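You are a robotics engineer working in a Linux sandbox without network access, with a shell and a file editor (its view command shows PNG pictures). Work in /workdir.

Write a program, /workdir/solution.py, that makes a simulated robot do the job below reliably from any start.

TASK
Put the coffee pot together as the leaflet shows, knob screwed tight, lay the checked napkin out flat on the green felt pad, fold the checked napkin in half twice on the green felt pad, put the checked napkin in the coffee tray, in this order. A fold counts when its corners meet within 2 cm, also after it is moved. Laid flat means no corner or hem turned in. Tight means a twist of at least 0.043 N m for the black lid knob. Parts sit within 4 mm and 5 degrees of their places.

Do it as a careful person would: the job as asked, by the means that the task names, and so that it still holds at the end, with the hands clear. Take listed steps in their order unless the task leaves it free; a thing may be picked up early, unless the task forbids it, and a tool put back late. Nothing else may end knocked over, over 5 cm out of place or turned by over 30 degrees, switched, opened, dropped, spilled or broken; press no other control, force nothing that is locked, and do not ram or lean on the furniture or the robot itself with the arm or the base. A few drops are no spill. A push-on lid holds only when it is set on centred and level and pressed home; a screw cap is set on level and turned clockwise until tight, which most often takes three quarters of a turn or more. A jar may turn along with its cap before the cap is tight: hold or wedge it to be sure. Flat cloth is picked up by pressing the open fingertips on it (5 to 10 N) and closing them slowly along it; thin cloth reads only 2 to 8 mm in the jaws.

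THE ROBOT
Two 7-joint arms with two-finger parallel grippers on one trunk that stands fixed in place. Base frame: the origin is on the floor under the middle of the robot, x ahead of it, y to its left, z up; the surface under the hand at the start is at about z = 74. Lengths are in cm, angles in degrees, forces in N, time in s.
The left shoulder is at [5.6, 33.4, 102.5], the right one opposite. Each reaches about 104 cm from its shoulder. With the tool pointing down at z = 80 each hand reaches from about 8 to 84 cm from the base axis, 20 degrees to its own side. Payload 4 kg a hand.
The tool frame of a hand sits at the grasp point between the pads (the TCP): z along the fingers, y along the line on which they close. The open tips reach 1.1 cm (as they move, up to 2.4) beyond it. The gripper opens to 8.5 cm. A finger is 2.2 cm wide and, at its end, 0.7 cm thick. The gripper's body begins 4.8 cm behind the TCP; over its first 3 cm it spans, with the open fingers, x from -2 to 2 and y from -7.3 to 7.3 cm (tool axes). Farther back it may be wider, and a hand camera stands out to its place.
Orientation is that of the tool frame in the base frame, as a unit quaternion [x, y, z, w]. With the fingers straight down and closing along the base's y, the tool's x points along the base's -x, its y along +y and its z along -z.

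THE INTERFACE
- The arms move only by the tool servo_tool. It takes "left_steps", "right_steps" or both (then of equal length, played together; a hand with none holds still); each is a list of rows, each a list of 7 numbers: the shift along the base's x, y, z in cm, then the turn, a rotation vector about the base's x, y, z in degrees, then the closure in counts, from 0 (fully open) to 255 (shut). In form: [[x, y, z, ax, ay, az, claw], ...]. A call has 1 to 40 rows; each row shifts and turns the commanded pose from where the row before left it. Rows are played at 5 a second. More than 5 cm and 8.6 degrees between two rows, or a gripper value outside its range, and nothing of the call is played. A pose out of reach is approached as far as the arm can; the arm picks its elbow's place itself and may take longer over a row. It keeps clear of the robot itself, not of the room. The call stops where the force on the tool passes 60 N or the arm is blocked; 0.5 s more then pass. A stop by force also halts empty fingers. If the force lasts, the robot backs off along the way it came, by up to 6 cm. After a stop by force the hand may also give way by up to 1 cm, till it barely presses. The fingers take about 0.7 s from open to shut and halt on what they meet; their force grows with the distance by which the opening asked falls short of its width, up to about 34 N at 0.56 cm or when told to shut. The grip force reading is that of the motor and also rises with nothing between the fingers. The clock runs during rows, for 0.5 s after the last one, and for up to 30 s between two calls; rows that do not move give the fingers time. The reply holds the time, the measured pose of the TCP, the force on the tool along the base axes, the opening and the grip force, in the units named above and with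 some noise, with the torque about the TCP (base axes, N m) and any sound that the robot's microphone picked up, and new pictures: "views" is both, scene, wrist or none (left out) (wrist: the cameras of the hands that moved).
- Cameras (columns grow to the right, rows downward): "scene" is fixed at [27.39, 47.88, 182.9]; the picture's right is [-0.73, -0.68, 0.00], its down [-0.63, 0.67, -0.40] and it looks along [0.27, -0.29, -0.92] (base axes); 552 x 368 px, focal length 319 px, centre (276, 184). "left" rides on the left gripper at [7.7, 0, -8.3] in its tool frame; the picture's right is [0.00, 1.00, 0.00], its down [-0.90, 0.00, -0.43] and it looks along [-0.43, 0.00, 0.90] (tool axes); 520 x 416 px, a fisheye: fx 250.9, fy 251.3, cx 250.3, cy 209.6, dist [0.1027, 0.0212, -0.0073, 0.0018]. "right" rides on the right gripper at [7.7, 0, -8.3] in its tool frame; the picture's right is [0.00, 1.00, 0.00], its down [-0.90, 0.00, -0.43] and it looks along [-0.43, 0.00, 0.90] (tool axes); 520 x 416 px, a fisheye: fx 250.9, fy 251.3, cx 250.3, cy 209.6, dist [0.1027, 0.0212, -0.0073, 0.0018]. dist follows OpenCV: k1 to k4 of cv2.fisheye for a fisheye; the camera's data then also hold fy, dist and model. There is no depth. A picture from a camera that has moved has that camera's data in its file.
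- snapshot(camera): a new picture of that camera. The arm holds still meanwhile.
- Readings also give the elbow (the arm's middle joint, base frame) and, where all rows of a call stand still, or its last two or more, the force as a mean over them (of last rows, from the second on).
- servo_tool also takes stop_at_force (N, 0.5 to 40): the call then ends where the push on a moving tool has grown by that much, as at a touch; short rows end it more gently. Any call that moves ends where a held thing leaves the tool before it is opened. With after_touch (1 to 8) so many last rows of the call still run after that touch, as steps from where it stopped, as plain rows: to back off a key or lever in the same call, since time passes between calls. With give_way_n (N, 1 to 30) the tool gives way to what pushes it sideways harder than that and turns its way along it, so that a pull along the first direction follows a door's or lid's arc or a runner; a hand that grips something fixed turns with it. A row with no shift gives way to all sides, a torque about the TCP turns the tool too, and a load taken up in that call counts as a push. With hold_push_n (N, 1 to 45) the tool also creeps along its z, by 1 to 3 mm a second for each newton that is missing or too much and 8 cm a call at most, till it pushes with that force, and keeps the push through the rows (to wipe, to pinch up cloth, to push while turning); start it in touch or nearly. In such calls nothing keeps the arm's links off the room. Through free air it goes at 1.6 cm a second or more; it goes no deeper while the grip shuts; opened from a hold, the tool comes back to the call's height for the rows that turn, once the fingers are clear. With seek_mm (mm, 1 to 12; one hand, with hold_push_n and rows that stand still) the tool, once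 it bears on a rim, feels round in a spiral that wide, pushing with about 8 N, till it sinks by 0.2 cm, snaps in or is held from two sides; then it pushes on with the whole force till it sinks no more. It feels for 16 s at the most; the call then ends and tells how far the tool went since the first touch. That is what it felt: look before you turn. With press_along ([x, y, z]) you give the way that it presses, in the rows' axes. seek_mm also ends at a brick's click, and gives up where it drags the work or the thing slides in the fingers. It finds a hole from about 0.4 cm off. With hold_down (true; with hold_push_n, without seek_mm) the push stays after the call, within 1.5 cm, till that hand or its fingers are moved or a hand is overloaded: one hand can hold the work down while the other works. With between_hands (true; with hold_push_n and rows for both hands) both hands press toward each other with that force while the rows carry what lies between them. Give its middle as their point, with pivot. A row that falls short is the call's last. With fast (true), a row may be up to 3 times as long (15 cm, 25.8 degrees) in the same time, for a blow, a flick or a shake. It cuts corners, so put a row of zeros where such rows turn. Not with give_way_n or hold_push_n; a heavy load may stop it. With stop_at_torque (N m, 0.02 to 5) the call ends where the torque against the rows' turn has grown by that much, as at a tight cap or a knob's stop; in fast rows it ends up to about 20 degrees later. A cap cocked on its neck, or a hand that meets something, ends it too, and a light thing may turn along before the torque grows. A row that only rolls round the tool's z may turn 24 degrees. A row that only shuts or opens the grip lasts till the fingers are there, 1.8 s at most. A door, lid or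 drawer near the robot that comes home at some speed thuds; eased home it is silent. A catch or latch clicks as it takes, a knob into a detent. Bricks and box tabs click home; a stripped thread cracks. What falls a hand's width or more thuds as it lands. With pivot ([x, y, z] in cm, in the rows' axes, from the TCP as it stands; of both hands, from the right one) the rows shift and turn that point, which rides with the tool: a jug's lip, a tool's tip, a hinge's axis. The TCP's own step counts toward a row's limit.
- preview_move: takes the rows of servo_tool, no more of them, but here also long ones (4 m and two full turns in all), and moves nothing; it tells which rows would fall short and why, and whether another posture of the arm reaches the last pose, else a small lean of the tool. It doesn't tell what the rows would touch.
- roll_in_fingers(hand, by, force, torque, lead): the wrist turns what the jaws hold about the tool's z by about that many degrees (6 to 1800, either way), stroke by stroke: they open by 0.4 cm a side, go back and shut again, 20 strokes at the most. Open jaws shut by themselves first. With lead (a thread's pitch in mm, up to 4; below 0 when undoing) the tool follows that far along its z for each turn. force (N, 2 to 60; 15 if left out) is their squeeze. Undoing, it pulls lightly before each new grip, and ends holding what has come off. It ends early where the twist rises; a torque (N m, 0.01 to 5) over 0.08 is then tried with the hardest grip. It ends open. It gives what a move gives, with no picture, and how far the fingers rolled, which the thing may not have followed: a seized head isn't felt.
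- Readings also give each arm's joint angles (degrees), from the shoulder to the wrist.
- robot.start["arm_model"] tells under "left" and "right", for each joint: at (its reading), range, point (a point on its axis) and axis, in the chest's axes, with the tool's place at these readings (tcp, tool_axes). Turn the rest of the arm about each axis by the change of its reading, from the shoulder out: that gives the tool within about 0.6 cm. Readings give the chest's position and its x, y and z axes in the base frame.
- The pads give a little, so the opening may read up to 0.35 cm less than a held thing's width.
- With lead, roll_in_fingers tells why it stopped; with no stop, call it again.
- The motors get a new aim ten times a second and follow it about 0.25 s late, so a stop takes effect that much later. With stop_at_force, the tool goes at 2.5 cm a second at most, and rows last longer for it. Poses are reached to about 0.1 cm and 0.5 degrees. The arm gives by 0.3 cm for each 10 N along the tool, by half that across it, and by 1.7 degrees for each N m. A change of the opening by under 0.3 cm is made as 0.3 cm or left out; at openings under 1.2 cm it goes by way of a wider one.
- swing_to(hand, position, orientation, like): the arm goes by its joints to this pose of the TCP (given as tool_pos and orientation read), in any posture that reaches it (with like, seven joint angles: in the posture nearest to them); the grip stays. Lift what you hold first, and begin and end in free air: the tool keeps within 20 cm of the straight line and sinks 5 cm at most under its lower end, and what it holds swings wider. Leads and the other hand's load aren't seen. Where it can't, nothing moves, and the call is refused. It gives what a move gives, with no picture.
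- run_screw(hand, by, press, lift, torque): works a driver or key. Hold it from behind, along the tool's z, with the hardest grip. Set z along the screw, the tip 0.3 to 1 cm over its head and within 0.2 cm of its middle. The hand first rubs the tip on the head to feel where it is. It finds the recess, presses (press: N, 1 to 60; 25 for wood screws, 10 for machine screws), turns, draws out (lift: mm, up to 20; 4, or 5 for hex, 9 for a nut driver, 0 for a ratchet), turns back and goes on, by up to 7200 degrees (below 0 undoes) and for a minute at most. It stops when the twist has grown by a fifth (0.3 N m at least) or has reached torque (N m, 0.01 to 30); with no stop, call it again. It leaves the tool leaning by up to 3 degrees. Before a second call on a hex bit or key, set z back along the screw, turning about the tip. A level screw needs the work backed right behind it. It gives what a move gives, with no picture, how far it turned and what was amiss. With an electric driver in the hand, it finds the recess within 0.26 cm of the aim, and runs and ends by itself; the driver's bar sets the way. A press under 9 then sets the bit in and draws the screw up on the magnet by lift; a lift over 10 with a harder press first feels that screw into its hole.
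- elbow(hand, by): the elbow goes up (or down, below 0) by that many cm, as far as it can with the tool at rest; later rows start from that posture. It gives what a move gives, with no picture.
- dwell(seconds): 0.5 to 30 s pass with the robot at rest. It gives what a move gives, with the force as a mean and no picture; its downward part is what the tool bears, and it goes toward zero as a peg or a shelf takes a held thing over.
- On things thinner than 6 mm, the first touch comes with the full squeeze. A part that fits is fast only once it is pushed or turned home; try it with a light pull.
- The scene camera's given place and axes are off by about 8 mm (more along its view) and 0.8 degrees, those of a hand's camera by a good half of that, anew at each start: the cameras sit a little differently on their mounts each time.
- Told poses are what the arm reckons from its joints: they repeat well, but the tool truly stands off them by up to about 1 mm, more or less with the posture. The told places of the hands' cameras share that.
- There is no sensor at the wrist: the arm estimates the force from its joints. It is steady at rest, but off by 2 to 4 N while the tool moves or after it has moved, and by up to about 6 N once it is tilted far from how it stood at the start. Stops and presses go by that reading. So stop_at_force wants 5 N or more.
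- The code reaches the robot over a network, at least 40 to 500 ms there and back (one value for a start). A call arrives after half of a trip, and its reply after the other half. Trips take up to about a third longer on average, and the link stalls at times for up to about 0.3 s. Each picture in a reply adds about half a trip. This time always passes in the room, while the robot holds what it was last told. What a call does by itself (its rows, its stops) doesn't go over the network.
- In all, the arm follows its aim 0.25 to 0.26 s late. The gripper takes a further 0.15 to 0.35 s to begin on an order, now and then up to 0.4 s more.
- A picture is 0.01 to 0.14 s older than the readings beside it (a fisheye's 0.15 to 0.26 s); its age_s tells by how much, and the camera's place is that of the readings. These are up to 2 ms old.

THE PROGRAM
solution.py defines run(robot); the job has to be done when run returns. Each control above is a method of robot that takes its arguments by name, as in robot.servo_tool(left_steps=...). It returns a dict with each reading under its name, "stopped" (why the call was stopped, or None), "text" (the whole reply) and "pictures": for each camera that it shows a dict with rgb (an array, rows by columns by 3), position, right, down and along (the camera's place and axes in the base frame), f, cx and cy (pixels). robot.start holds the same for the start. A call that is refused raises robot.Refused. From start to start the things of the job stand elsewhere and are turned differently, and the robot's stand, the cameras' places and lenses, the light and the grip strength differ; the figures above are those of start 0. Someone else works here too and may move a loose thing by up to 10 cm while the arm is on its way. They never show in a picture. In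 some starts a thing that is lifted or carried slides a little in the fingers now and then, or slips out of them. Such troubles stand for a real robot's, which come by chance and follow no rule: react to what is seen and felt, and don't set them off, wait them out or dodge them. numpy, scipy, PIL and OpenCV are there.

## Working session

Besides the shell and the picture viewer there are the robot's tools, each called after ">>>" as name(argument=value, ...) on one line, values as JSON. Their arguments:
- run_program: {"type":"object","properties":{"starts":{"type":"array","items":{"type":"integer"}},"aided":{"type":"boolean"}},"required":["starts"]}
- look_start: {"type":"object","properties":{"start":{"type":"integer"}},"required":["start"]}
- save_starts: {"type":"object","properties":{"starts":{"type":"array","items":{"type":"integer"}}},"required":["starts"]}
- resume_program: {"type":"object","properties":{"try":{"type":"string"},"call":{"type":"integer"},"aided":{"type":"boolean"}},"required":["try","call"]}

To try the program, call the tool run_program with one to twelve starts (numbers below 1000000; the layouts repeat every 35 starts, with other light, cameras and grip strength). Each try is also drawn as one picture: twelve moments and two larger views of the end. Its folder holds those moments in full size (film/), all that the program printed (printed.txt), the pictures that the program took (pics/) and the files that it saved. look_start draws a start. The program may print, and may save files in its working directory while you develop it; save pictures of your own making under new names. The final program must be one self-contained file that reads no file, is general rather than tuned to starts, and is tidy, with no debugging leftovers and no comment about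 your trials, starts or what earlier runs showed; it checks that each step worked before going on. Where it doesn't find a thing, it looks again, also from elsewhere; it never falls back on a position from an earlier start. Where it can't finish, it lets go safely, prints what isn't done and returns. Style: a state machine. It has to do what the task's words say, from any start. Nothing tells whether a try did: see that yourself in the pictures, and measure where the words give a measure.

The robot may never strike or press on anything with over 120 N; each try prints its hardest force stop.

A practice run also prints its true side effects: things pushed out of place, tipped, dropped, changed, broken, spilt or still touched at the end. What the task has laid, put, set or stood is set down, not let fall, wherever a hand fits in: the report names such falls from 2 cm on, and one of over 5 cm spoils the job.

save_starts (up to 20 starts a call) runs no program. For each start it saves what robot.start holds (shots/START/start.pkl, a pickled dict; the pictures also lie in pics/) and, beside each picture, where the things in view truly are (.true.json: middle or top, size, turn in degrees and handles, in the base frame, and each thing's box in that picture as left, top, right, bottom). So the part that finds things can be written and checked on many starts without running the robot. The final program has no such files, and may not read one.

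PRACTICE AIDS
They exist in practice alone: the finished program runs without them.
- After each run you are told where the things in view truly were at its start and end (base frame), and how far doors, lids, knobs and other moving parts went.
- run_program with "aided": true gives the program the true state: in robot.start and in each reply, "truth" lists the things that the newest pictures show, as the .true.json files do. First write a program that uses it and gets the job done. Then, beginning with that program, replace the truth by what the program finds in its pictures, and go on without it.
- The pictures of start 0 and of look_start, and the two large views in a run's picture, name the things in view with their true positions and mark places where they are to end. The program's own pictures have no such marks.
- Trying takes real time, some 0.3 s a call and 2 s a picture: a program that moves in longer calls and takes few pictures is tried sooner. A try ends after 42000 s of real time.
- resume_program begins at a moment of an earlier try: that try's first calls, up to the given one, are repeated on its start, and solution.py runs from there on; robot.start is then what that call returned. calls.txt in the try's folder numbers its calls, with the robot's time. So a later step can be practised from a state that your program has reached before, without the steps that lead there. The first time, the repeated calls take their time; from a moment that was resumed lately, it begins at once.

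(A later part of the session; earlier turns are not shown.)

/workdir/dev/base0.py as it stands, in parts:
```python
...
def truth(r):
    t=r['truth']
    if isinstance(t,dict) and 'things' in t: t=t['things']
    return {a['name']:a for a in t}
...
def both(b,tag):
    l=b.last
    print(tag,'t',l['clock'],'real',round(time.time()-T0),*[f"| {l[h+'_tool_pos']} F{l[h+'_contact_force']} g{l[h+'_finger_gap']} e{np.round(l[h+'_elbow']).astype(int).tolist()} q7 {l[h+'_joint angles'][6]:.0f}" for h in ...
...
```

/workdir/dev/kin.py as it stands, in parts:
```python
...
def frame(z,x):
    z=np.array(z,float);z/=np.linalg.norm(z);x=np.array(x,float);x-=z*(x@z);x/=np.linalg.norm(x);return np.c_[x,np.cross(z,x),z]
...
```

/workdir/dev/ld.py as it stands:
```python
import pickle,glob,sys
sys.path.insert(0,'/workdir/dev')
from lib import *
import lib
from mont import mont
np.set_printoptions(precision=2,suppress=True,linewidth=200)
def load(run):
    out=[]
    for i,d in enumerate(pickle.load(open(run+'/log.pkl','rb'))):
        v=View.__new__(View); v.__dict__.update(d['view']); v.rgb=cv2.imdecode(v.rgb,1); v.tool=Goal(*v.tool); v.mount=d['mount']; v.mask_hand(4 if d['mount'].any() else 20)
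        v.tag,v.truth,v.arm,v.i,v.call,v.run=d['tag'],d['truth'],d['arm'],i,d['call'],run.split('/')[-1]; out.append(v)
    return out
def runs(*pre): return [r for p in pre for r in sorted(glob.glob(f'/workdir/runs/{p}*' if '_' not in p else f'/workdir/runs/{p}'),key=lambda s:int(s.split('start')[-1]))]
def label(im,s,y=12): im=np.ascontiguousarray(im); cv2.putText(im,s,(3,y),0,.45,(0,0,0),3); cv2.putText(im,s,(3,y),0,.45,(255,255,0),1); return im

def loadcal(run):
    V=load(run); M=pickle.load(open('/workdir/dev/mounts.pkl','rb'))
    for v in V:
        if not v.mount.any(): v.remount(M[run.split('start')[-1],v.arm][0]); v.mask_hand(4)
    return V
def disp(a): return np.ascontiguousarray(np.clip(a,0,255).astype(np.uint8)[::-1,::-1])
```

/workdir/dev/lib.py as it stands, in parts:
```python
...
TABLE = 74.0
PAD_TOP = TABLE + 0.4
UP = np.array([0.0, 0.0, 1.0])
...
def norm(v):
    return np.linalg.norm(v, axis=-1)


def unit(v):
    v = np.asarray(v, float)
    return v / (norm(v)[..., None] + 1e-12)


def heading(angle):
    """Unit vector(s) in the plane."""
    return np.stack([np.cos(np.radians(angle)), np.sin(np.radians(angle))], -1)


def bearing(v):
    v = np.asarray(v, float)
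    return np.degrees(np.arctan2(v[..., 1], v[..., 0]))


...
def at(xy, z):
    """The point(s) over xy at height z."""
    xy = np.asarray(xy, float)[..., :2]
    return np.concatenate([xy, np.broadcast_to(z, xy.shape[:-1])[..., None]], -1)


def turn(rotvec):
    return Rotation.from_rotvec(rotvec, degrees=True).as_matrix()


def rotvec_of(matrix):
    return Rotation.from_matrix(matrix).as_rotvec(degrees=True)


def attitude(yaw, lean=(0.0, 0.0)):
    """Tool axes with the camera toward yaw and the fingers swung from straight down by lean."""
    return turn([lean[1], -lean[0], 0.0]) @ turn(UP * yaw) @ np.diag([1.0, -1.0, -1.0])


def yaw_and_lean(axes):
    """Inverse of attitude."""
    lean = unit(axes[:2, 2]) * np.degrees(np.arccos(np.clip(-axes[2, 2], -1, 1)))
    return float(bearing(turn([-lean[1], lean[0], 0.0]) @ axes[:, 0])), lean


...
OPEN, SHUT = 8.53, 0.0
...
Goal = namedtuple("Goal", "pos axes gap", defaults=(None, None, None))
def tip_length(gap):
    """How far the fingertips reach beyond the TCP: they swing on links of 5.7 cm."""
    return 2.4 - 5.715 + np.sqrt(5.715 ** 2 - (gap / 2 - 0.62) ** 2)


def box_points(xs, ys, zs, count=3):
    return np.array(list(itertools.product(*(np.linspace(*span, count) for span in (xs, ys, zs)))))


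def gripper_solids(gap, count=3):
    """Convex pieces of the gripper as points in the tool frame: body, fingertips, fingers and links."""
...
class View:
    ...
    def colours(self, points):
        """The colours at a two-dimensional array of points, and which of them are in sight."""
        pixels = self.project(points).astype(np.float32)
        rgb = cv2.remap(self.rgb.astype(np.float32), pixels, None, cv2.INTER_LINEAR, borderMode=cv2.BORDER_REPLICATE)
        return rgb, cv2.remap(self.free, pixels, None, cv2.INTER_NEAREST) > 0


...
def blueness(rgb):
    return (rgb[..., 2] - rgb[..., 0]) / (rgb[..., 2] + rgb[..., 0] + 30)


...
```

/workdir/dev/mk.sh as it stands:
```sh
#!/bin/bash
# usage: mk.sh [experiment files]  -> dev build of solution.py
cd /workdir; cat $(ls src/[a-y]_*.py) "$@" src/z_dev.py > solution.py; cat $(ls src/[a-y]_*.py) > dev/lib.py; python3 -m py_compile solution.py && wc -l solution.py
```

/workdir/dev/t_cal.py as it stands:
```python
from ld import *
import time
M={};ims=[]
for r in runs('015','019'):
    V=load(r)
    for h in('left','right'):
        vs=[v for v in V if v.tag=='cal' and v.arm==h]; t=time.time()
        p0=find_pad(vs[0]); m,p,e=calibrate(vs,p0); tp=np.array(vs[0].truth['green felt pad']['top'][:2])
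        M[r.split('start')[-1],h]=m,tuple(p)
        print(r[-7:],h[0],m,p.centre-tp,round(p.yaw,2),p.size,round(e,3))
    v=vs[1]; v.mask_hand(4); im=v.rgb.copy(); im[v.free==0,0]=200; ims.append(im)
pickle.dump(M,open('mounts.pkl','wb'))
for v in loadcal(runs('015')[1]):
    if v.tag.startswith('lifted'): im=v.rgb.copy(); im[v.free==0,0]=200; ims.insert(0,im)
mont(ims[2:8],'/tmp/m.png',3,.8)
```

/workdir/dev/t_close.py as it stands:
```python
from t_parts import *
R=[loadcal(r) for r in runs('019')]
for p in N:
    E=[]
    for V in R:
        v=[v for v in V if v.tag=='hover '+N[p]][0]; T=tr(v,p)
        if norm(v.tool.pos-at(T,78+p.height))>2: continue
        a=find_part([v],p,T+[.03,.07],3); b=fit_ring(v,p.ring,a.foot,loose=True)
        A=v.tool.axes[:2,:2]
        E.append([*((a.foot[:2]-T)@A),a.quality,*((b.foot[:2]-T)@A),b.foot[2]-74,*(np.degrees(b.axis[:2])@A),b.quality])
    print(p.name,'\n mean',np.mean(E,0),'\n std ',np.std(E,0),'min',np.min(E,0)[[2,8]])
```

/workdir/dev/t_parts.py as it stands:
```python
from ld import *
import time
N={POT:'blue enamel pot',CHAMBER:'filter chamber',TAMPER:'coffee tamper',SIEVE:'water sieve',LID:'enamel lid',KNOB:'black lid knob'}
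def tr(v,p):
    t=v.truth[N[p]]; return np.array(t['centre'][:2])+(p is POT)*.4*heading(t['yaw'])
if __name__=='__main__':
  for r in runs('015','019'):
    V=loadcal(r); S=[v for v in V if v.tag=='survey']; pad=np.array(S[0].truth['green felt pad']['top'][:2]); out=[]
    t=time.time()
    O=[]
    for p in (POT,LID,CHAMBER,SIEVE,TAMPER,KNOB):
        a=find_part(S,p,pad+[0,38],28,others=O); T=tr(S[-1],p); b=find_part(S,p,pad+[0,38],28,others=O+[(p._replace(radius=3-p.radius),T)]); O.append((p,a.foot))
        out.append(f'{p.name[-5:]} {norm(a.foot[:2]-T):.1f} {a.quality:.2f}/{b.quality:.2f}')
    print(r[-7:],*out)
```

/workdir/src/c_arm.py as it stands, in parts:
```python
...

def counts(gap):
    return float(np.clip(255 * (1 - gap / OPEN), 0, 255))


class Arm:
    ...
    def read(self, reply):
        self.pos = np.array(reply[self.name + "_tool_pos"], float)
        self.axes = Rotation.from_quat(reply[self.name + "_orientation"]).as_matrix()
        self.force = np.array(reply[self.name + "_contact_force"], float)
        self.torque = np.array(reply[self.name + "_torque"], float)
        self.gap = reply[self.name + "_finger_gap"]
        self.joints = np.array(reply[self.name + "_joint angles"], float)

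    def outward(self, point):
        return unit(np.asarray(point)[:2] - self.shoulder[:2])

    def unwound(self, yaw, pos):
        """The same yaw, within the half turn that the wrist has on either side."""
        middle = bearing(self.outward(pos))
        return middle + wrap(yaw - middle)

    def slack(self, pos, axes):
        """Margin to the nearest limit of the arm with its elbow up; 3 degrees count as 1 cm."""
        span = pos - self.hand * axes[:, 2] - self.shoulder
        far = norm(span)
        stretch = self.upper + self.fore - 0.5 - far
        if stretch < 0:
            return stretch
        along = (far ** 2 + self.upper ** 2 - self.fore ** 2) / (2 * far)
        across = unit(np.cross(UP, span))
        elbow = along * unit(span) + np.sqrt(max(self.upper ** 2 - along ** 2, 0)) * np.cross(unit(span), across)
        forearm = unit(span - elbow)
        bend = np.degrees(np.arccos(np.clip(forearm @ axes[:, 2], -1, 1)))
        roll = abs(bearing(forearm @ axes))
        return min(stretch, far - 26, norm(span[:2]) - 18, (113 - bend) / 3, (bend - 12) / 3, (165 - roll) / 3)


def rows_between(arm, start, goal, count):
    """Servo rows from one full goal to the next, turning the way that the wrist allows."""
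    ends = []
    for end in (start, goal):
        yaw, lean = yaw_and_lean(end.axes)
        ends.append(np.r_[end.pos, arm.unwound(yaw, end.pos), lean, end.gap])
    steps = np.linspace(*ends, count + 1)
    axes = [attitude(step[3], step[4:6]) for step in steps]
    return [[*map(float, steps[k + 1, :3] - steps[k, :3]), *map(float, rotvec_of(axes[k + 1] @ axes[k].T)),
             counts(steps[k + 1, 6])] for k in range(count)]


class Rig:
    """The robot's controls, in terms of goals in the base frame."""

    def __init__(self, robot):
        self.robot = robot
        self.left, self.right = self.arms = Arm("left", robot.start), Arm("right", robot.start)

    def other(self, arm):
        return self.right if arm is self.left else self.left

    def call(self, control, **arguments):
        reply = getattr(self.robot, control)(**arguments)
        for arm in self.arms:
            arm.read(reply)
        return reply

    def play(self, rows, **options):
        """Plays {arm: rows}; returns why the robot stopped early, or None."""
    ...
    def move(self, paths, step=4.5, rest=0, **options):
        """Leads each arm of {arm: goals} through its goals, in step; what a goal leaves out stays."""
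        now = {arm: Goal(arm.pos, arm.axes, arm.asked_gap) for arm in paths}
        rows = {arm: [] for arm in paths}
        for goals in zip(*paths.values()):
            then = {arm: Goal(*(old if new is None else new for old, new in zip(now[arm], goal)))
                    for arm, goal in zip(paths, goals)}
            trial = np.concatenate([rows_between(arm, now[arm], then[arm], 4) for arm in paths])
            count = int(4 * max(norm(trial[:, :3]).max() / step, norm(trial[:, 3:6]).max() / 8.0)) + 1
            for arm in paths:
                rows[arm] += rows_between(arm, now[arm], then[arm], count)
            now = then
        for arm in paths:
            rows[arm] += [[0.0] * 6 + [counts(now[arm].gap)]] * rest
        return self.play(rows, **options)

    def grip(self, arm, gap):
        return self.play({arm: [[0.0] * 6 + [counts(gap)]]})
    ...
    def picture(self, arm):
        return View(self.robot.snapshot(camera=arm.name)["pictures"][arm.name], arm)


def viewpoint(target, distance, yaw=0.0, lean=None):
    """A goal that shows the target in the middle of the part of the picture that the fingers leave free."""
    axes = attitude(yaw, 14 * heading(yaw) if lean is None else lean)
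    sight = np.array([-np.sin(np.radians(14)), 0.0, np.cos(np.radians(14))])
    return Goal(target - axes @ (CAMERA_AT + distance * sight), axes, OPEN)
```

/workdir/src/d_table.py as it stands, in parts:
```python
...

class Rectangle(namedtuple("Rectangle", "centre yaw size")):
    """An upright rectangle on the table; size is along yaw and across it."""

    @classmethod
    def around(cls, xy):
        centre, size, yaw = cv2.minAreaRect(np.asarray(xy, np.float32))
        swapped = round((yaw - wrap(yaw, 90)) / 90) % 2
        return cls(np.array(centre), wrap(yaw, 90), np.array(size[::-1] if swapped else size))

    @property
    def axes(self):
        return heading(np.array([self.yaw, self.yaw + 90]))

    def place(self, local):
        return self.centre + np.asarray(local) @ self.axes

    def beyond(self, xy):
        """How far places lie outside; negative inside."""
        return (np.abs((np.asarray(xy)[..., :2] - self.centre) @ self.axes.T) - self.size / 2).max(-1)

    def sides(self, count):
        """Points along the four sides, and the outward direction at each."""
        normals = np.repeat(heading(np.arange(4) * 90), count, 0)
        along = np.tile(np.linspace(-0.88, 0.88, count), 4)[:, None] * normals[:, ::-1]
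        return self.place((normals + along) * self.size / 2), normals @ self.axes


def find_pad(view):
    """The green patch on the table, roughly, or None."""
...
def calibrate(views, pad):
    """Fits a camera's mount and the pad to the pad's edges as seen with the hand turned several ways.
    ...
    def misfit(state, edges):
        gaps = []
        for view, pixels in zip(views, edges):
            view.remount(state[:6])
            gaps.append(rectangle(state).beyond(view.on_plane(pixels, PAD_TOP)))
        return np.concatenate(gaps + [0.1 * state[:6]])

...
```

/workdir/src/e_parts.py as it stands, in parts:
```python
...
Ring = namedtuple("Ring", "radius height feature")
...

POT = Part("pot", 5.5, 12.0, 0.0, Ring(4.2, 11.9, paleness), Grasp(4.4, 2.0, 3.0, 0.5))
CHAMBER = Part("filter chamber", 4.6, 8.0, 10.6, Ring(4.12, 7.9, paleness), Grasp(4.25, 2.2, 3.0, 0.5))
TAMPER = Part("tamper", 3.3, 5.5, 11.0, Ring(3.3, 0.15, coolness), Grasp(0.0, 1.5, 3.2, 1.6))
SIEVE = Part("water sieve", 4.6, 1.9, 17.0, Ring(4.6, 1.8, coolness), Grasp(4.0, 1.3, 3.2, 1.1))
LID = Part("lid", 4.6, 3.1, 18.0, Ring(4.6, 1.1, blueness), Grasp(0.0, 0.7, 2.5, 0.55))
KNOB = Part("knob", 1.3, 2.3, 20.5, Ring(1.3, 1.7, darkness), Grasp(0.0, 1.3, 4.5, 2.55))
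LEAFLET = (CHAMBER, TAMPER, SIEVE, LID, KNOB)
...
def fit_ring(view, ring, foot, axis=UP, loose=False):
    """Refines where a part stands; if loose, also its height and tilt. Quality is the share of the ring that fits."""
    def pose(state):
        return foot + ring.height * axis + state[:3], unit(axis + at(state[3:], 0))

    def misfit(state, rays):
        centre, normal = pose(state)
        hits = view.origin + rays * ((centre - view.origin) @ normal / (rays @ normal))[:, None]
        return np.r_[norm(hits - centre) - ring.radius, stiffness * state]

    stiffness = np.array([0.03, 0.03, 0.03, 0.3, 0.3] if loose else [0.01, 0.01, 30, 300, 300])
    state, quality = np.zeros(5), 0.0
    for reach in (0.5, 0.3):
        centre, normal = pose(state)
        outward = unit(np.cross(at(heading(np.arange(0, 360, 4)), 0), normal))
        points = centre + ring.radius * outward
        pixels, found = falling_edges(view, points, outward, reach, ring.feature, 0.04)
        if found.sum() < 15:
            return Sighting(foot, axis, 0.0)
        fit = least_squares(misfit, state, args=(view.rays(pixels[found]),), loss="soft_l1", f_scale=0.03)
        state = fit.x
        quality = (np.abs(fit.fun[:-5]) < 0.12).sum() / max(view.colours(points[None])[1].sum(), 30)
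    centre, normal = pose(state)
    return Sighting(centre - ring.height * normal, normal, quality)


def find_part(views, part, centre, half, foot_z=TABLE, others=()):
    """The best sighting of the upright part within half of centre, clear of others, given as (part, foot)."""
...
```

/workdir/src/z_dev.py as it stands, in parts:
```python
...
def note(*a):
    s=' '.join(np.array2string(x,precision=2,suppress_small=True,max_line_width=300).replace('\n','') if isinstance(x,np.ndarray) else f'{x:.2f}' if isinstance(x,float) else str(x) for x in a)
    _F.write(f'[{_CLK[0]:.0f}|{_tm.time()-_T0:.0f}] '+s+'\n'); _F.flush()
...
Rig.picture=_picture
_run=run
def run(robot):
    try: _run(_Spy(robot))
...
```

```bash
cd /workdir/src; python3 - <<'E'
s=open('e_parts.py').read()
s=s.replace('''    for reach in (0.5, 0.3):
        centre, normal = pose(state)''','''    tolerance = max(0.12, 1.3 * norm(foot + ring.height * axis - view.origin) / view.focal[0])
    for reach in (4 * tolerance, 2.5 * tolerance):
        centre, normal = pose(state)''').replace("< 0.12).sum()","< tolerance).sum()")
s+='''

def find_held(view, part, foot, axis):
    """The held part, which may have slid or swung in the plane of the jaws from the given pose."""
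    tool, ring = view.tool, part.ring
    pinch = tool.pos + tool.axes[:, 2] * (tip_length(tool.gap) - part.grasp.depth / 2)
    slides = box_points((-1.2, 1.2), (-0.6, 1.8), (-24, 24), 13)
    swings = turn(slides[:, 2:] * tool.axes[:, 1])
    feet, axes = pinch + slides[:, :2] @ tool.axes[:, ::2].T + swings @ (foot - pinch), swings @ axis
    outward = unit(np.cross(at(heading(np.arange(0, 360, 8)), 0), axes[:, None]))
    (inner, seen), (outer, seen_too) = (view.colours((feet + ring.height * axes)[:, None] + radius * outward)
                                        for radius in (ring.radius - 0.15, ring.radius + 0.15))
    drop = np.tanh((ring.feature(inner) - ring.feature(outer)) / 0.1) * (seen & seen_too)
    best = np.argmax(drop.sum(1) / np.maximum((seen & seen_too).sum(1), 15) - norm(slides * [0.1, 0.1, 0.005]))
    return fit_ring(view, ring, feet[best], axes[best], loose=True)


def spout_line(views, foot):
    """The direction in which the pot's spout and handle stand out."""
    directions = heading(np.arange(0, 360, 5))
    points = at(foot[:2] + directions[:, None] * np.arange(6.5, 9.1, 0.5)[:, None], foot[2] + 9)
    looks = [view.colours(points) for view in views]
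    blue = np.min([np.where(seen, blueness(rgb), np.inf) for rgb, seen in looks], 0)
    return directions[np.argmax(np.nan_to_num(blue, posinf=0).mean(1).reshape(2, -1).sum(0))]
'''
open('e_parts.py','w').write(s)

s=open('d_table.py').read()
s=s.replace("[0.1 * state[:6]])","[0.1 * state[:6], np.sort(state[9:]) - PAD_SIZE])")
s=s.replace("class Rectangle","PAD_SIZE = (38.5, 39.0)\n\n\nclass Rectangle",1)
open('d_table.py','w').write(s)

s=open('c_arm.py').read()
s=s.replace('''def counts(gap):''','''class Trouble(Exception):
    """A step did not go as planned."""


def counts(gap):''')
a=s.index('def rows_between'); b=s.index('class Rig')
s=s[:a]+'''def goals_between(arm, start, goal, count):
    """Even steps from one full goal to another, turning the way that the wrist allows."""
    ends = []
    for end in (start, goal):
        yaw, lean = yaw_and_lean(end.axes)
        ends.append(np.r_[end.pos, arm.unwound(yaw, end.pos), lean, end.gap])
    return [Goal(step[:3], attitude(step[3], step[4:6]), step[6]) for step in np.linspace(*ends, count + 1)]


def rows_between(arm, start, goal, count):
    return [[*map(float, then.pos - now.pos), *map(float, rotvec_of(then.axes @ now.axes.T)), counts(then.gap)]
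            for now, then in itertools.pairwise(goals_between(arm, start, goal, count))]


WRIST_AND_CAMERA = np.concatenate([box_points((5.0, 10.3), (-2.5, 2.5), (-13.0, -7.0)),
                                   box_points((4.0, 8.0), (-4.5, 4.5), (-22.0, -15.0))]
                                  + [at(4.6 * heading(np.arange(0, 360, 45)), z) for z in range(-35, -10, 4)])


def hand_points(goal, load=None):
    """Points on the hand at the goal, and on its load, which is given in the tool frame."""
    local = np.concatenate(gripper_solids(goal.gap) + [WRIST_AND_CAMERA] + ([] if load is None else [load]))
    return goal.pos + local @ goal.axes.T


class Room:
    """What the hands must keep clear of: upright cylinders, and the leaflet that leans behind the pad."""

    def __init__(self):
        self.pad = None
        self.posts = {}

    def ground(self, xy):
        return PAD_TOP if self.pad.beyond(xy) < 0 else TABLE

    def clearance(self, points, ignore=()):
        least = 10.0
        for name, posts in self.posts.items():
            for xy, radius, top in () if name in ignore else posts:
                aside, above = norm(points[:, :2] - xy[:2]) - radius, points[:, 2] - top
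                least = min(least, np.maximum(aside, above).min())
        if self.pad is not None:
            x, y, z = (points - at(self.pad.centre, TABLE)).T
            least = min(least, np.max([25 + 0.35 * z - x, np.abs(y - 18) - 30, z - 27], 0).min())
        return least


'''+s[b:]
s=s.replace('''        self.robot = robot
''','''        self.robot = robot
        self.room = Room()
''')
s=s.replace('''    def outward(self, point):''','''    @property
    def goal(self):
        return Goal(self.pos, self.axes, self.asked_gap)

    def outward(self, point):''')
s=s.replace("now = {arm: Goal(arm.pos, arm.axes, arm.asked_gap) for arm in paths}","now = {arm: arm.goal for arm in paths}")
s=s.replace('''(165 - roll) / 3)
''','''(165 - roll) / 3)

    def within_reach(self, goal):
        """The goal, drawn in toward the shoulder if the arm is too short for it."""
        span = goal.pos - self.hand * goal.axes[:, 2] - self.shoulder
        level = np.sqrt(max((self.upper + self.fore - 1.0) ** 2 - span[2] ** 2, 0))
        return goal._replace(pos=goal.pos - at(unit(span[:2]), 0) * max(norm(span[:2]) - level, 0))
''')
s=s.replace('''        return self.play(rows, **options)

    def grip''','''        stopped = self.play(rows, **options)
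        if not stopped and any(norm(arm.pos - now[arm].pos) > 1.0 for arm in paths):
            return "the move fell short"
        return stopped

    def go(self, paths, **options):
        """A move that has to arrive."""
        stopped = self.move(paths, **options)
        if stopped:
            raise Trouble(stopped)

    def route(self, arm, goal, load=None, ignore=()):
        """Goals that lead to the goal over whatever stands between, as low as will do."""
        def margin(here):
            return min(self.room.clearance(hand_points(here, load), ignore), arm.slack(here.pos, here.axes) + 2)

        start, routes = arm.goal, []
        enough = min(2.0, margin(start), margin(goal)) - 0.2
        for height in np.arange(min(start.pos[2], goal.pos[2]), TABLE + 45, 3.0):
            tops = [arm.within_reach(end._replace(pos=at(end.pos, max(end.pos[2], height)))) for end in (start, goal)]
            worst = min(margin(here) for a, b in itertools.pairwise([start, *tops, goal])
                        for here in goals_between(arm, a, b, 6 + int(norm(b.pos - a.pos) / 3)))
            routes.append((worst, [*tops, goal]))
            if worst >= enough:
                break
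        worst, goals = max(routes, key=lambda route: route[0], default=(enough, [start, goal, goal]))
        if worst < min(enough, 0):
            raise Trouble("no clear way for the %s hand" % arm.name)
        return goals

    def travel(self, arm, goal, load=None, ignore=(), step=4.5):
        self.go({arm: self.route(arm, goal, load, ignore)}, step=step, rest=2)

    def look(self, arm, goal):
        self.travel(arm, arm.within_reach(goal))
        return self.picture(arm)

    def grip''')
open('c_arm.py','w').write(s)
E
cat > m_job.py <<'E'


# ---------------------------------------------------------------- the state machine

class Machine:
    """Each state is a method that does one step, checks it and returns the next state."""

    patience = 8

    def __init__(self, rig):
        self.rig, self.room = rig, rig.room
        self.visits = Counter()

    def run(self):
        """Runs from the state begin to the end; False where a state has been tried too often."""
        state = self.begin
        while state is not None:
            self.visits[state.__name__] += 1
            if self.visits[state.__name__] > self.patience:
                return False
            try:
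                state = state()
            except (Trouble, self.rig.robot.Refused) as trouble:
                print("%s: %s" % (state.__name__, trouble))
                state = self.recover
        return True

    def rest_goal(self, arm):
        beside = 0.0 if self.room.pad is None else self.room.pad.centre[1]
        return Goal(np.array([48.0, beside + 36 * arm.side, TABLE + 34]), attitude(0, (14, 0)), OPEN)

    def park(self, arm):
        if norm(arm.pos - self.rest_goal(arm).pos) > 2:
            self.rig.travel(arm, self.rest_goal(arm))
        if abs(arm.joints[2]) > 25:
            self.rig.swing(arm, self.rest_goal(arm))


class Bearings(Machine):
    """Finds the pad and calibrates both hand cameras on it."""

    duty = "finding the green pad"

    def begin(self):
        for arm in self.rig.arms:
            self.rig.swing(arm, self.rest_goal(arm))
        return self.seek_pad

    def recover(self):
        return self.begin

    def seek_pad(self):
        ahead = np.array([58.0, (0, 15, -15)[(self.visits["seek_pad"] - 1) % 3], TABLE])
        self.room.pad = find_pad(self.rig.look(self.rig.right, viewpoint(ahead, 44)))
        return self.seek_pad if self.room.pad is None else self.calibrate_camera

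    def calibrate_camera(self):
        arm = self.rig.left if self.rig.right.mount.any() else self.rig.right
        middle = at(self.room.pad.centre, PAD_TOP)
        views = [self.rig.look(arm, viewpoint(middle, distance, yaw * arm.side, lean))
                 for distance, yaw, lean in ((34, 80, (8, 8 * arm.side)), (34, -70, (8, 0)), (42, 0, (14, 0)))]
        mount, pad, misfit = calibrate(views, find_pad(views[-1]) or self.room.pad)
        if misfit > 0.1 or np.abs(mount).max() > 3:
            raise Trouble("the pad's edges do not fit")
        arm.mount, self.room.pad = mount, pad
        if arm is self.rig.left:
            return None
        self.park(arm)
        return self.calibrate_camera


class Assembly(Machine):
    """Stacks the parts on the pot in the leaflet's order with the left hand, and screws the knob tight."""

    duty = "putting the coffee pot together"

    def __init__(self, rig):
        super().__init__(rig)
        self.arm = rig.left
        self.stack = [POT]
        self.feet = {}
        self.spout = heading(0)
        self.held = None

    @property
    def part(self):
        return LEAFLET[len(self.stack) - 1]

    @property
    def stack_top(self):
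        return TABLE + max(part.seat + part.height for part in self.stack)

    def record(self, part, foot):
        self.feet[part] = foot
        self.room.posts[part.name] = [(foot, part.radius, foot[2] + part.height)]
        if part is POT:
            self.room.posts[part.name] += [(foot[:2] + out * self.spout, 1.5, foot[2] + part.height)
                                           for out in (-8.7, -6.5, 6.5, 8.7)]

    def holding(self, part):
        return self.arm.asked_gap == SHUT and -0.3 < self.arm.gap - part.grasp.width < 0.5

    def held_pose(self):
        """The held part's foot and axis in the base frame."""
        foot, axis = self.held
        return self.arm.pos + self.arm.axes @ foot, self.arm.axes @ axis

    def note_held(self, foot, axis):
        self.held = (foot - self.arm.pos) @ self.arm.axes, axis @ self.arm.axes

    def carrying_goal(self, foot, yaw):
        """The goal that holds the part upright with its foot there."""
        axes = attitude(yaw)
        axis = axes @ self.held[1]
        axes = turn(unit(np.cross(axis, UP)) * np.degrees(np.arccos(np.clip(axis[2], -1, 1)))) @ axes
        return Goal(foot - axes @ self.held[0], axes, SHUT)

    def carry(self, part, foot, yaw):
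        rim = self.held[0] + part.radius * unit(np.cross(at(heading(np.arange(0, 360, 30)), 0), self.held[1]))
        self.rig.travel(self.arm, self.carrying_goal(foot, yaw), rim, (part.name,), step=3)

    def grasp_goal(self, part):
        """The most upright grasp of the part that the arm reaches with room around the hand."""
        foot, grasp, arm = self.feet[part], part.grasp, self.arm
        options = []
        for swing, side, tilt in itertools.product(range(-140, 141, 20), (1, -1), (0, 8, 16, 24)):
            yaw = bearing(arm.outward(foot)) + swing
            axes = attitude(yaw, tilt * heading(yaw))
            tips = foot + at(side * grasp.radius * heading(yaw + 90), part.height - grasp.depth + tilt / 90)
            goal = Goal(tips - tip_length(grasp.width) * axes[:, 2], axes, grasp.gap)
            room = self.room.clearance(hand_points(goal), self.beneath(part))
            slack = arm.slack(goal.pos + 4 * UP, axes)
            options.append((min(room, 3) + 5 * min(slack, 0.3) - tilt / 16 - abs(swing) / 200, goal))
        return max(options, key=lambda option: option[0])[1]

    def beneath(self, part):
        """The names of the part and of those that it stands on."""
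        return [other.name for other, foot in self.feet.items() if norm((foot - self.feet[part])[:2]) < 3]

    def sight(self, view, part, half):
        """Looks for the part around where it was; how far it has moved, or None if it is not there."""
        foot = self.feet[part]
        sighting = find_part([view], part, foot, half, foot[2])
        note("sight", part.name, sighting.foot, sighting.quality)
        if sighting.quality < 0.17:
            return None
        self.record(part, sighting.foot)
        return norm(sighting.foot - foot)

    def take(self, part):
        """Grips the part, unless it turns out to stand elsewhere."""
        rig, arm = self.rig, self.arm
        goal = self.grasp_goal(part)
        over = self.feet[part] + part.height * UP - 4.5 * goal.axes[:, 2]
        for hover in (Goal(over, goal.axes, OPEN), goal._replace(pos=goal.pos + (part.grasp.depth + 0.8) * UP)):
            if self.room.clearance(hand_points(hover), self.beneath(part)) < 1:
                hover = goal._replace(pos=goal.pos + 4 * UP)
            before = self.feet[part]
            moved = self.sight(rig.look(arm, hover), part, 3)
            if moved is None or moved > 0.7:
                raise Trouble("the %s is not where it was" % part.name)
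            goal = goal._replace(pos=goal.pos + self.feet[part] - before)
        rig.go({arm: [goal._replace(pos=at(goal.pos, arm.pos[2] - 0.4)), goal]}, stop_at_force=10)
        rig.grip(arm, SHUT)
        if not self.holding(part):
            raise Trouble("the jaws read %.1f cm on the %s" % (arm.gap, part.name))
        across = (self.feet[part] - arm.pos) @ arm.axes[:, 1]
        self.note_held(self.feet[part] + arm.axes[:, 1] * (np.sign(across) * part.grasp.radius - across), UP)

    def lower(self, foot_z):
        """Lowers the held part till it is borne; how far above foot_z it stopped."""
        end = Goal(self.arm.pos + UP * (foot_z - 0.1 - self.held_pose()[0][2]))
        for _ in range(2):
            self.rig.move({self.arm: [end]}, step=0.3, stop_at_force=7)
            if self.held_pose()[0][2] - foot_z < 0.15:
                break
        return self.held_pose()[0][2] - foot_z

    def let_go(self, part):
        foot = self.held_pose()[0]
        self.rig.grip(self.arm, part.grasp.width + 1.4)
        self.held = None
        self.record(part, foot)
        rise = part.grasp.depth + (3.5 if part is TAMPER else 1.5)
        self.rig.go({self.arm: [self.arm.within_reach(self.arm.goal._replace(pos=self.arm.pos + rise * UP))]}, step=1.5)

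    def look_down_on_stack(self):
        target = at(self.feet[POT], self.stack_top)
        return self.rig.look(self.arm, viewpoint(target, 23, bearing(self.arm.outward(target))))

    # The states.

    def begin(self):
        return self.survey

    def recover(self):
        if self.held is not None and self.holding(self.part):
            return self.set_aside
        self.held = None
        self.rig.grip(self.arm, min(self.arm.gap + 1.5, OPEN))
        self.rig.move({self.arm: [self.arm.within_reach(self.arm.goal._replace(pos=self.arm.pos + 8 * UP))]}, step=2)
        return self.survey

    def survey(self):
        middle = self.room.pad.centre + [0, 40]
        shift = 4 * heading(130 * self.visits["survey"]) * (self.visits["survey"] > 1)
        views = [self.rig.look(self.arm, viewpoint(at(middle + shift + offset, TABLE), 40, 0, lean))
                 for offset, lean in (((-8, -4), (14, 0)), ((10, -2), (25, 0)), ((0, 12), (14, 10)))]
        found = []
        for part in (POT, LID, CHAMBER, SIEVE, TAMPER, KNOB):
            if part in self.stack[1:]:
                continue
            shown = self.topmost if part is POT else part
            sighting = find_part(views, shown, middle, 32, TABLE + shown.seat * (part is POT), found)
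            note("survey", part.name, sighting.foot, sighting.quality)
            if sighting.quality < 0.22:
                if part in (POT, self.part):
                    return self.survey
                continue
            found.append((part, at(sighting.foot, TABLE if part is POT else self.room.ground(sighting.foot))))
            if part is POT:
                self.spout = spout_line(views, found[0][1])
                self.shift_stack(shown, sighting.foot)
            else:
                self.record(*found[-1])
        return self.measure_pot if len(self.stack) == 1 else self.pick

    @property
    def topmost(self):
        return max(self.stack, key=lambda part: part.seat + part.height)

    def shift_stack(self, part, foot):
        """Follows the whole stack if one of its parts shows that it has been moved."""
        if POT not in self.feet:
            self.record(POT, foot)
        shift = at(foot - self.feet[part], 0)
        if norm(shift) > 0.6:
            for member in self.stack:
                self.record(member, self.feet[member] + shift)
        return norm(shift) > 0.6

    def measure_pot(self):
        moved = self.sight(self.look_down_on_stack(), POT, 3)
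        if moved is None:
            return self.survey
        return self.draw_pot if norm(self.overreach()) > 0.6 else self.pick

    def overreach(self):
        """The shift of the pot that lets an upright hand work on top of the stack."""
        top = Goal(at(self.feet[POT], TABLE + 26), attitude(0))
        return self.arm.within_reach(top).pos - top.pos

    def draw_pot(self):
        shift = self.overreach()
        self.take(POT)
        start = self.arm.pos + 0.6 * UP
        self.rig.move({self.arm: [Goal(start), Goal(start + shift + 0.5 * unit(shift))]}, step=0.5)
        self.lower(TABLE)
        self.let_go(POT)
        self.record(POT, at(self.feet[POT], TABLE))
        return self.measure_pot

    def pick(self):
        if self.part not in self.feet:
            return self.survey
        self.take(self.part)
        self.rig.go({self.arm: [Goal(self.arm.pos + 2.5 * UP)]}, step=1)
        if self.part is KNOB and self.held[1][2] > -0.998:
            return self.set_aside
        return self.offer

    def set_aside(self):
        """Stands the part on the pad, to take it afresh."""
        spot = at(self.room.pad.centre + [-4, 4], PAD_TOP)
        self.carry(self.part, spot + 2 * UP, 0)
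        self.lower(PAD_TOP)
        self.let_go(self.part)
        self.record(self.part, spot)
        return self.pick

    def offer(self):
        """Holds the part just short of the stack, where one picture shows both."""
        part, outward = self.part, self.arm.outward(self.feet[POT])
        self.carry(part, at(self.feet[POT][:2] - 8.5 * outward, self.stack_top + 2.5), bearing(outward))
        if not self.holding(part):
            raise Trouble("the %s has slipped out" % part.name)
        view = self.rig.picture(self.arm)
        below = find_part([view], self.topmost, self.feet[self.topmost], 11, self.feet[self.topmost][2])
        note("below", below.foot - self.feet[self.topmost], below.quality)
        if below.quality < 0.15:
            raise Trouble("the pot is not where it was")
        if self.shift_stack(self.topmost, below.foot):
            return self.offer
        if part is KNOB:
            return self.start_thread
        sighting = find_held(view, part, *self.held_pose())
        note("held", sighting.foot - self.held_pose()[0], np.degrees(sighting.axis[:2]), sighting.quality, "ERR", err(part, sighting.foot + part.height / 2 * sighting.axis), "nominal", err(part, self.held_pose()[0] + part.height / 2 * UP))
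        if sighting.quality < 0.5:
            raise Trouble("the %s does not show in the jaws" % part.name)
        self.note_held(sighting.foot, sighting.axis)
        return self.seat

    def seat(self):
        part, arm = self.part, self.arm
        over = self.carrying_goal(at(self.feet[POT], self.stack_top + 0.7), bearing(arm.outward(self.feet[POT])))
        self.rig.go({arm: [over]}, step=2, rest=1)
        self.rig.move({arm: [over]})
        short = self.lower(TABLE + part.seat)
        note("short", short)
        if short > 0.45:
            self.rig.go({arm: [over]}, step=1)
            return self.offer
        self.let_go(part)
        return self.inspect

    def inspect(self):
        part = self.part
        self.stack.append(part)
        try:
            view = self.look_down_on_stack()
        finally:
            self.stack.pop()
        shown = part._replace(ring=TAMPER_HEAD) if part is TAMPER else part
        sighting = find_part([view], shown, self.feet[POT], 2, TABLE + part.seat)
        tilt = fit_ring(view, shown.ring, sighting.foot, loose=shown.ring.radius > 4)
        note("inspect", part.name, sighting.foot - self.feet[POT], sighting.quality, tilt.foot - sighting.foot, np.degrees(tilt.axis[:2]), "ERR", err(part, sighting.foot + part.height / 2 * UP))
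        if sighting.quality < 0.12:
            return self.survey
        self.record(part, sighting.foot)
        if norm((sighting.foot - self.feet[POT])[:2]) > 0.35 or np.degrees(norm(tilt.axis[:2])) > 4.5:
            return self.screw if part is KNOB else self.pick
        self.stack.append(part)
        self.visits.clear()
        return None if part is KNOB else self.pick

    def twist(self, angle, push):
        """Turns the knob clockwise while pressing, so that friction holds the lid."""
        count = int(angle / 12) + 1
        row = [0.0, 0.0, 0.0, *map(float, self.arm.axes[:, 2] * angle / count), counts(SHUT)]
        stopped = self.rig.play({self.arm: [[0.0] * 6 + [counts(SHUT)]] * 3 + [row] * count}, hold_push_n=push)
        if stopped:
            raise Trouble(stopped)

    def start_thread(self):
        """Sets the knob on the stud and gives it a first turn; it has caught if the lid then rises with it."""
        rig, arm, lid = self.rig, self.arm, self.feet[LID]
        yaw = bearing(arm.outward(lid)) + STROKE / 2
        over = self.carrying_goal(at(lid, self.stack_top + 0.5), yaw)
        rig.go({arm: [over._replace(pos=at(arm.pos, over.pos[2] + 0.5)), over]}, step=2, rest=1)
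        rig.move({arm: [over]})
        short = self.lower(TABLE + KNOB.seat + THREAD)
        note("short", short)
        if short > 0.2 or self.visits["start_thread"] > 1:
            rig.play({arm: [[0.0] * 6 + [counts(SHUT)]] * 3}, hold_push_n=6, seek_mm=3)
        self.twist(STROKE, 5)
        rig.move({arm: [Goal(arm.pos + 0.8 * UP)]}, step=0.5, rest=2)
        risen = fit_ring(rig.picture(arm), LID.ring, lid + 0.3 * UP, loose=True)
        note("risen", risen.foot - lid, risen.quality)
        if risen.foot[2] - lid[2] < 0.3:
            return self.offer
        rig.move({arm: [Goal(arm.pos - 0.7 * UP)]}, step=0.3)
        self.held = None
        return self.screw

    def screw(self):
        """Runs the knob down with a turn to spare, then presses harder: the lid slips only above the wanted twist."""
        rig, arm = self.rig, self.arm
        grip = at(self.feet[POT], TABLE + KNOB.seat + KNOB.height - 1.1 + tip_length(KNOB.grasp.width))
        middle, loose = bearing(arm.outward(grip)), KNOB.grasp.width + 1.7
        for angle, push in [(STROKE, 5)] * 6 + [(45, 12)] * 2:
            rig.grip(arm, loose)
            rig.go({arm: [Goal(grip, attitude(middle + angle / 2))]})
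            rig.grip(arm, SHUT)
            if not self.holding(KNOB):
                raise Trouble("the knob is not on the lid")
            self.twist(angle, push)
        rig.call("roll_in_fingers", hand=arm.name, by=30, force=34, torque=0.05, lead=1)
        self.note_held(at(grip, TABLE + KNOB.seat), UP)
        self.let_go(KNOB)
        return self.inspect


TAMPER_HEAD = Ring(0.78, 5.5, lightness)
STROKE = 220
THREAD = 0.3
E
cat > y_run.py <<'E'


def run(robot):
    rig = Rig(robot)
    for machine in (Bearings(rig), Assembly(rig)):
        if not machine.run():
            print("Not done:", machine.duty)
            return
E
python3 - <<'E'
s=open('z_dev.py').read()
s=s.replace("_run=run\n",'''_NAMES={'pot':'blue enamel pot','filter chamber':'filter chamber','tamper':'coffee tamper','water sieve':'water sieve','lid':'enamel lid','knob':'black lid knob'}
def err(part,centre):
    t=TRUTH.get(_NAMES[part.name]); return None if t is None else np.r_[centre-t['centre'],t['tilt']]
def _wrap(cls):
    import functools
    r=cls.run
    class C(Counter):
        def __setitem__(s,k,v): note('STATE',k,v); Counter.__setitem__(s,k,v)
    def run(s): s.visits=C(); return r(s)
    cls.run=run
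_wrap(Machine)
_print=print
def print(*a): note('PRINT',*a); _print(' '.join(map(str,a))[:110] if 'Error' not in str(a) else a[0])
_run=run
''')
open('z_dev.py','w').write(s)
E
cd ../dev; ./mk.sh; sed -i 's/^from lib import \*/import builtins; builtins.note=lambda *a:None\nfrom lib import */' ld.py; python3 t_cal.py | cut -c1-100 | tail -n 6; python3 t_close.py; python3 t_parts.py
```

```text
1076 solution.py
start16 l [ 0.48 -0.14 -0.76  0.44 -0.16 -0.06] [-0.09 -0.15] -0.04 [38.83 38.32] 0.027
start16 r [ 0.38 -0.16 -0.17  0.18 -0.27  0.  ] [-0.03 -0.1 ] -0.12 [38.55 38.03] 0.027
start17 l [-0.05 -0.35  0.43  0.47  0.41 -0.35] [ 0.09 -0.03] 0.48 [38.75 38.25] 0.026
start17 r [ 0.08 -0.2   0.28  0.33 -0.06  0.12] [ 0.01 -0.11] 0.12 [38.84 38.32] 0.023
start19 l [ 0.08  0.15 -0.88 -0.04  0.12 -0.11] [0.04 0.07] -0.05 [38.7  38.22] 0.028
start19 r [ 0.21 -0.27 -1.46 -0.56 -0.26 -0.16] [-0.05  0.05] 0.26 [38.98 38.49] 0.016
pot 
 mean [-0.17 -0.02  0.58 -0.01  0.08  0.22  0.16 -0.55  0.85] 
 std  [0.1  0.1  0.06 0.23 0.1  0.09 1.46 0.52 0.09] min [0.46 0.74]
filter chamber 
 mean [-0.09 -0.01  0.5   0.12  0.04  0.27 -0.22 -0.35  0.97] 
 std  [0.06 0.07 0.07 0.12 0.07 0.12 0.73 0.27 0.06] min [0.4 0.8]
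tamper 
 mean [-0.03 -0.02  0.66 -0.01 -0.03  0.01 -0.21 -1.75  0.89] 
 std  [0.07 0.05 0.03 0.09 0.05 0.18 1.35 1.01 0.01] min [0.61 0.87]
water sieve 
 mean [ 0.   -0.01  0.82  0.07 -0.01  0.21  0.67 -0.21  1.  ] 
 std  [0.08 0.08 0.03 0.08 0.08 0.13 0.19 0.12 0.  ] min [0.77 0.99]
lid 
 mean [-0.04 -0.02  0.63  0.07 -0.02  0.2   0.51 -0.33  1.  ] 
 std  [0.06 0.04 0.17 0.07 0.04 0.12 0.23 0.74 0.  ] min [0.34 0.99]
knob 
 mean [-0.08 -0.02  0.35 -0.37  0.09  0.64 24.67 -3.28  0.93] 
 std  [ 0.09  0.05  0.08  0.18  0.47  0.38  2.55 17.17  0.05] min [0.22 0.86]
_start0 pot 0.2 0.59/0.06 lid 0.0 0.52/0.14 amber 0.1 0.58/0.08 sieve 0.0 0.85/0.11 amper 0.1 0.82/0.15 knob 0.1 0.63/0.20
_start2 pot 0.3 0.49/0.07 lid 0.1 0.59/0.09 amber 0.1 0.42/0.07 sieve 0.0 0.83/0.12 amper 0.1 0.72/0.23 knob 0.0 0.60/0.19
_start1 pot 0.1 0.62/0.04 lid 0.1 0.75/0.10 amber 0.0 0.42/0.06 sieve 0.1 0.84/0.15 amper 0.1 0.82/0.13 knob 0.1 0.55/0.26
_start3 pot 0.1 0.58/0.08 lid 0.1 0.67/0.16 amber 0.1 0.54/0.08 sieve 0.1 0.86/0.15 amper 0.1 0.80/0.15 knob 0.1 0.63/0.16
_start4 pot 0.3 0.53/0.04 lid 0.1 0.75/0.09 amber 0.1 0.17/0.07 sieve 0.0 0.79/0.08 amper 0.1 0.62/0.09 knob 0.1 0.63/0.18
_start5 pot 0.1 0.49/0.05 lid 0.2 0.73/0.06 amber 0.0 0.48/0.06 sieve 0.1 0.81/0.13 amper 0.0 0.78/0.12 knob 0.1 0.61/0.34
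_start7 pot 0.2 0.52/0.07 lid 0.0 0.65/0.04 amber 0.0 0.46/0.05 sieve 0.0 0.85/0.11 amper 0.1 0.74/0.15 knob 0.0 0.59/0.20
_start8 pot 0.2 0.55/0.06 lid 0.1 0.75/0.15 amber 0.1 0.57/0.06 sieve 0.1 0.76/0.11 amper 0.2 0.69/0.09 knob 0.1 0.56/0.10
start11 pot 0.3 0.60/0.06 lid 0.0 0.69/0.13 amber 0.2 0.34/0.07 sieve 0.1 0.84/0.12 amper 0.0 0.60/0.08 knob 0.1 0.64/0.23
start13 pot 0.2 0.58/0.07 lid 0.1 0.76/0.16 amber 0.2 0.66/0.06 sieve 0.1 0.85/0.10 amper 0.2 0.62/0.08 knob 0.1 0.42/0.20
start15 pot 0.4 0.65/0.06 lid 0.1 0.60/0.14 amber 0.1 0.58/0.08 sieve 0.0 0.82/0.14 amper 0.1 0.47/0.12 knob 0.0 0.33/0.20
start16 pot 0.3 0.58/0.05 lid 0.1 0.62/0.10 amber 0.1 0.54/0.06 sieve 0.1 0.81/0.16 amper 0.2 0.76/0.18 knob 0.3 0.58/0.19
start17 pot 0.4 0.57/0.05 lid 0.2 0.76/0.04 amber 0.1 0.54/0.08 sieve 0.2 0.86/0.12 amper 0.1 0.85/0.14 knob 0.1 0.39/0.20
start19 pot 0.1 0.40/0.06 lid 0.1 0.79/0.12 amber 0.1 0.29/0.09 sieve 0.1 0.86/0.14 amper 0.1 0.78/0.16 knob 0.1 0.57/0.16
```

```bash
cd /workdir/src; cat > ../dev/ed.py <<'E'
def sub(f,*pairs):
    p='/workdir/src/'+f; s=open(p).read()
    for a,b in zip(pairs[::2],pairs[1::2]):
        if s.count(a)!=1: print('!!',f,s.count(a),'matches for',a[:70])
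        s=s.replace(a,b)
    open(p,'w').write(s)
def cut(f,a,b,new):
    p='/workdir/src/'+f; s=open(p).read(); i=s.index(a); j=s.index(b,i+1) if b else len(s)
    open(p,'w').write(s[:i]+new+s[j:])
E
cd ../dev; python3 - <<'E'
from ed import *
sub('d_table.py',"[0.1 * state[:6], np.sort(state[9:]) - PAD_SIZE])","[0.1 * state[:6]])","PAD_SIZE = (38.5, 39.0)\n\n\n","")
sub('e_parts.py',"Ring(4.2, 11.9","Ring(4.2, 12.0","Ring(4.12, 7.9","Ring(4.12, 8.0","Ring(4.6, 1.8","Ring(4.6, 1.9","Ring(4.6, 1.1","Ring(4.6, 1.2","Ring(1.3, 1.7","Ring(1.3, 1.6")
sub('m_job.py',"sighting.quality < 0.22","sighting.quality < 0.14",
'''    def look_down_on_stack(self):
        target = at(self.feet[POT], self.stack_top)''','''    def look_down_on(self, part):
        target = at(self.feet[POT], max(self.stack_top, TABLE + part.seat + part.height))''',
"self.look_down_on_stack(), POT","self.look_down_on(POT), POT",
'''        self.stack.append(part)
        try:
            view = self.look_down_on_stack()
        finally:
            self.stack.pop()
''','''        view = self.look_down_on(part)
''')
E
./mk.sh; python3 t_cal.py >/dev/null; cat > t_held.py <<'E'
from t_parts import *
for r in runs('015'):
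  for v in loadcal(r):
    for p in LEAFLET[:4]:
        if v.tag in('lifted '+N[p],'over '+N[p]):
            T=np.array(v.truth[N[p]]['centre'])-UP*p.height/2
            for d in ([0,0,0],[.6,0,-.5]):
                s=find_held(v,p,T+v.tool.axes@d,turn(v.tool.axes[:,1]*10*d[0])@UP); print(v.tag[:14],s.foot-T,np.degrees(s.axis[:2]),round(s.quality,2),end=' | ')
            print()
E
python3 t_held.py
```

```text
1069 solution.py
lifted filter  [-0.03 -0.08  0.15] [0.06 0.06] 1.0 | lifted filter  [-0.03 -0.07  0.15] [0.07 0.03] 1.0 | 
over filter ch [-0.05 -0.08  0.09] [ 0.01 -0.04] 0.99 | over filter ch [-0.05 -0.08  0.09] [ 0.01 -0.04] 0.99 | 
lifted coffee  [-0.08 -0.07  0.06] [ 5.87 -1.3 ] 0.91 | lifted coffee  [-0.06 -0.06  0.08] [ 4.73 -1.79] 0.87 | 
over coffee ta [-0.08 -0.05  0.07] [ 5.88 -0.2 ] 0.83 | over coffee ta [-0.07 -0.05  0.07] [ 5.85 -0.21] 0.84 | 
lifted water s [-0.01 -0.05  0.2 ] [ 1.68 -0.5 ] 0.88 | lifted water s [-0.01 -0.06  0.18] [ 1.6 -0.4] 0.91 | 
over water sie [0.05 0.02 0.11] [ 0.79 -0.42] 0.91 | over water sie [0.05 0.02 0.11] [ 0.78 -0.41] 0.91 | 
lifted enamel  [-0.02 -0.13  0.17] [2.93 0.65] 0.98 | lifted enamel  [-0.02 -0.13  0.17] [2.96 0.67] 0.98 | 
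over enamel li [ 0.05 -0.09  0.2 ] [ 2.68 -0.14] 1.0 | over enamel li [ 0.05 -0.09  0.2 ] [ 2.65 -0.15] 1.0 | 
lifted filter  [ 0.03 -0.22 -0.12] [-0.7   1.54] 0.96 | lifted filter  [ 0.09 -0.19 -0.1 ] [-1.14  1.43] 0.96 | 
over filter ch [0.13 0.01 0.14] [-1.78  0.59] 0.83 | over filter ch [-0.   -0.23 -0.05] [-0.97  1.5 ] 0.87 | 
lifted coffee  [-0.2  -0.   -0.28] [9.48 4.13] 0.9 | lifted coffee  [-0.2  -0.   -0.28] [9.41 4.25] 0.9 | 
over coffee ta [ 0.12 -0.05  0.58] [2.19 1.43] 0.56 | over coffee ta [ 0.16 -0.06  0.67] [1.35 1.87] 0.59 | 
lifted water s [-0.07 -0.09 -0.14] [0.97 0.98] 0.85 | lifted water s [-0.07 -0.06 -0.1 ] [1.1  0.78] 0.82 | 
over water sie [ 0.05  0.13 -0.05] [0.64 0.15] 0.84 | over water sie [ 0.03  0.1  -0.09] [0.73 0.36] 0.82 | 
lifted enamel  [-0.09 -0.01  0.  ] [2.87 0.66] 1.0 | lifted enamel  [-0.09 -0.01  0.01] [2.86 0.66] 1.0 | 
over enamel li [-0.05 -0.09  0.  ] [1.89 0.37] 1.0 | over enamel li [-0.05 -0.09  0.  ] [1.87 0.37] 1.0 | 
```

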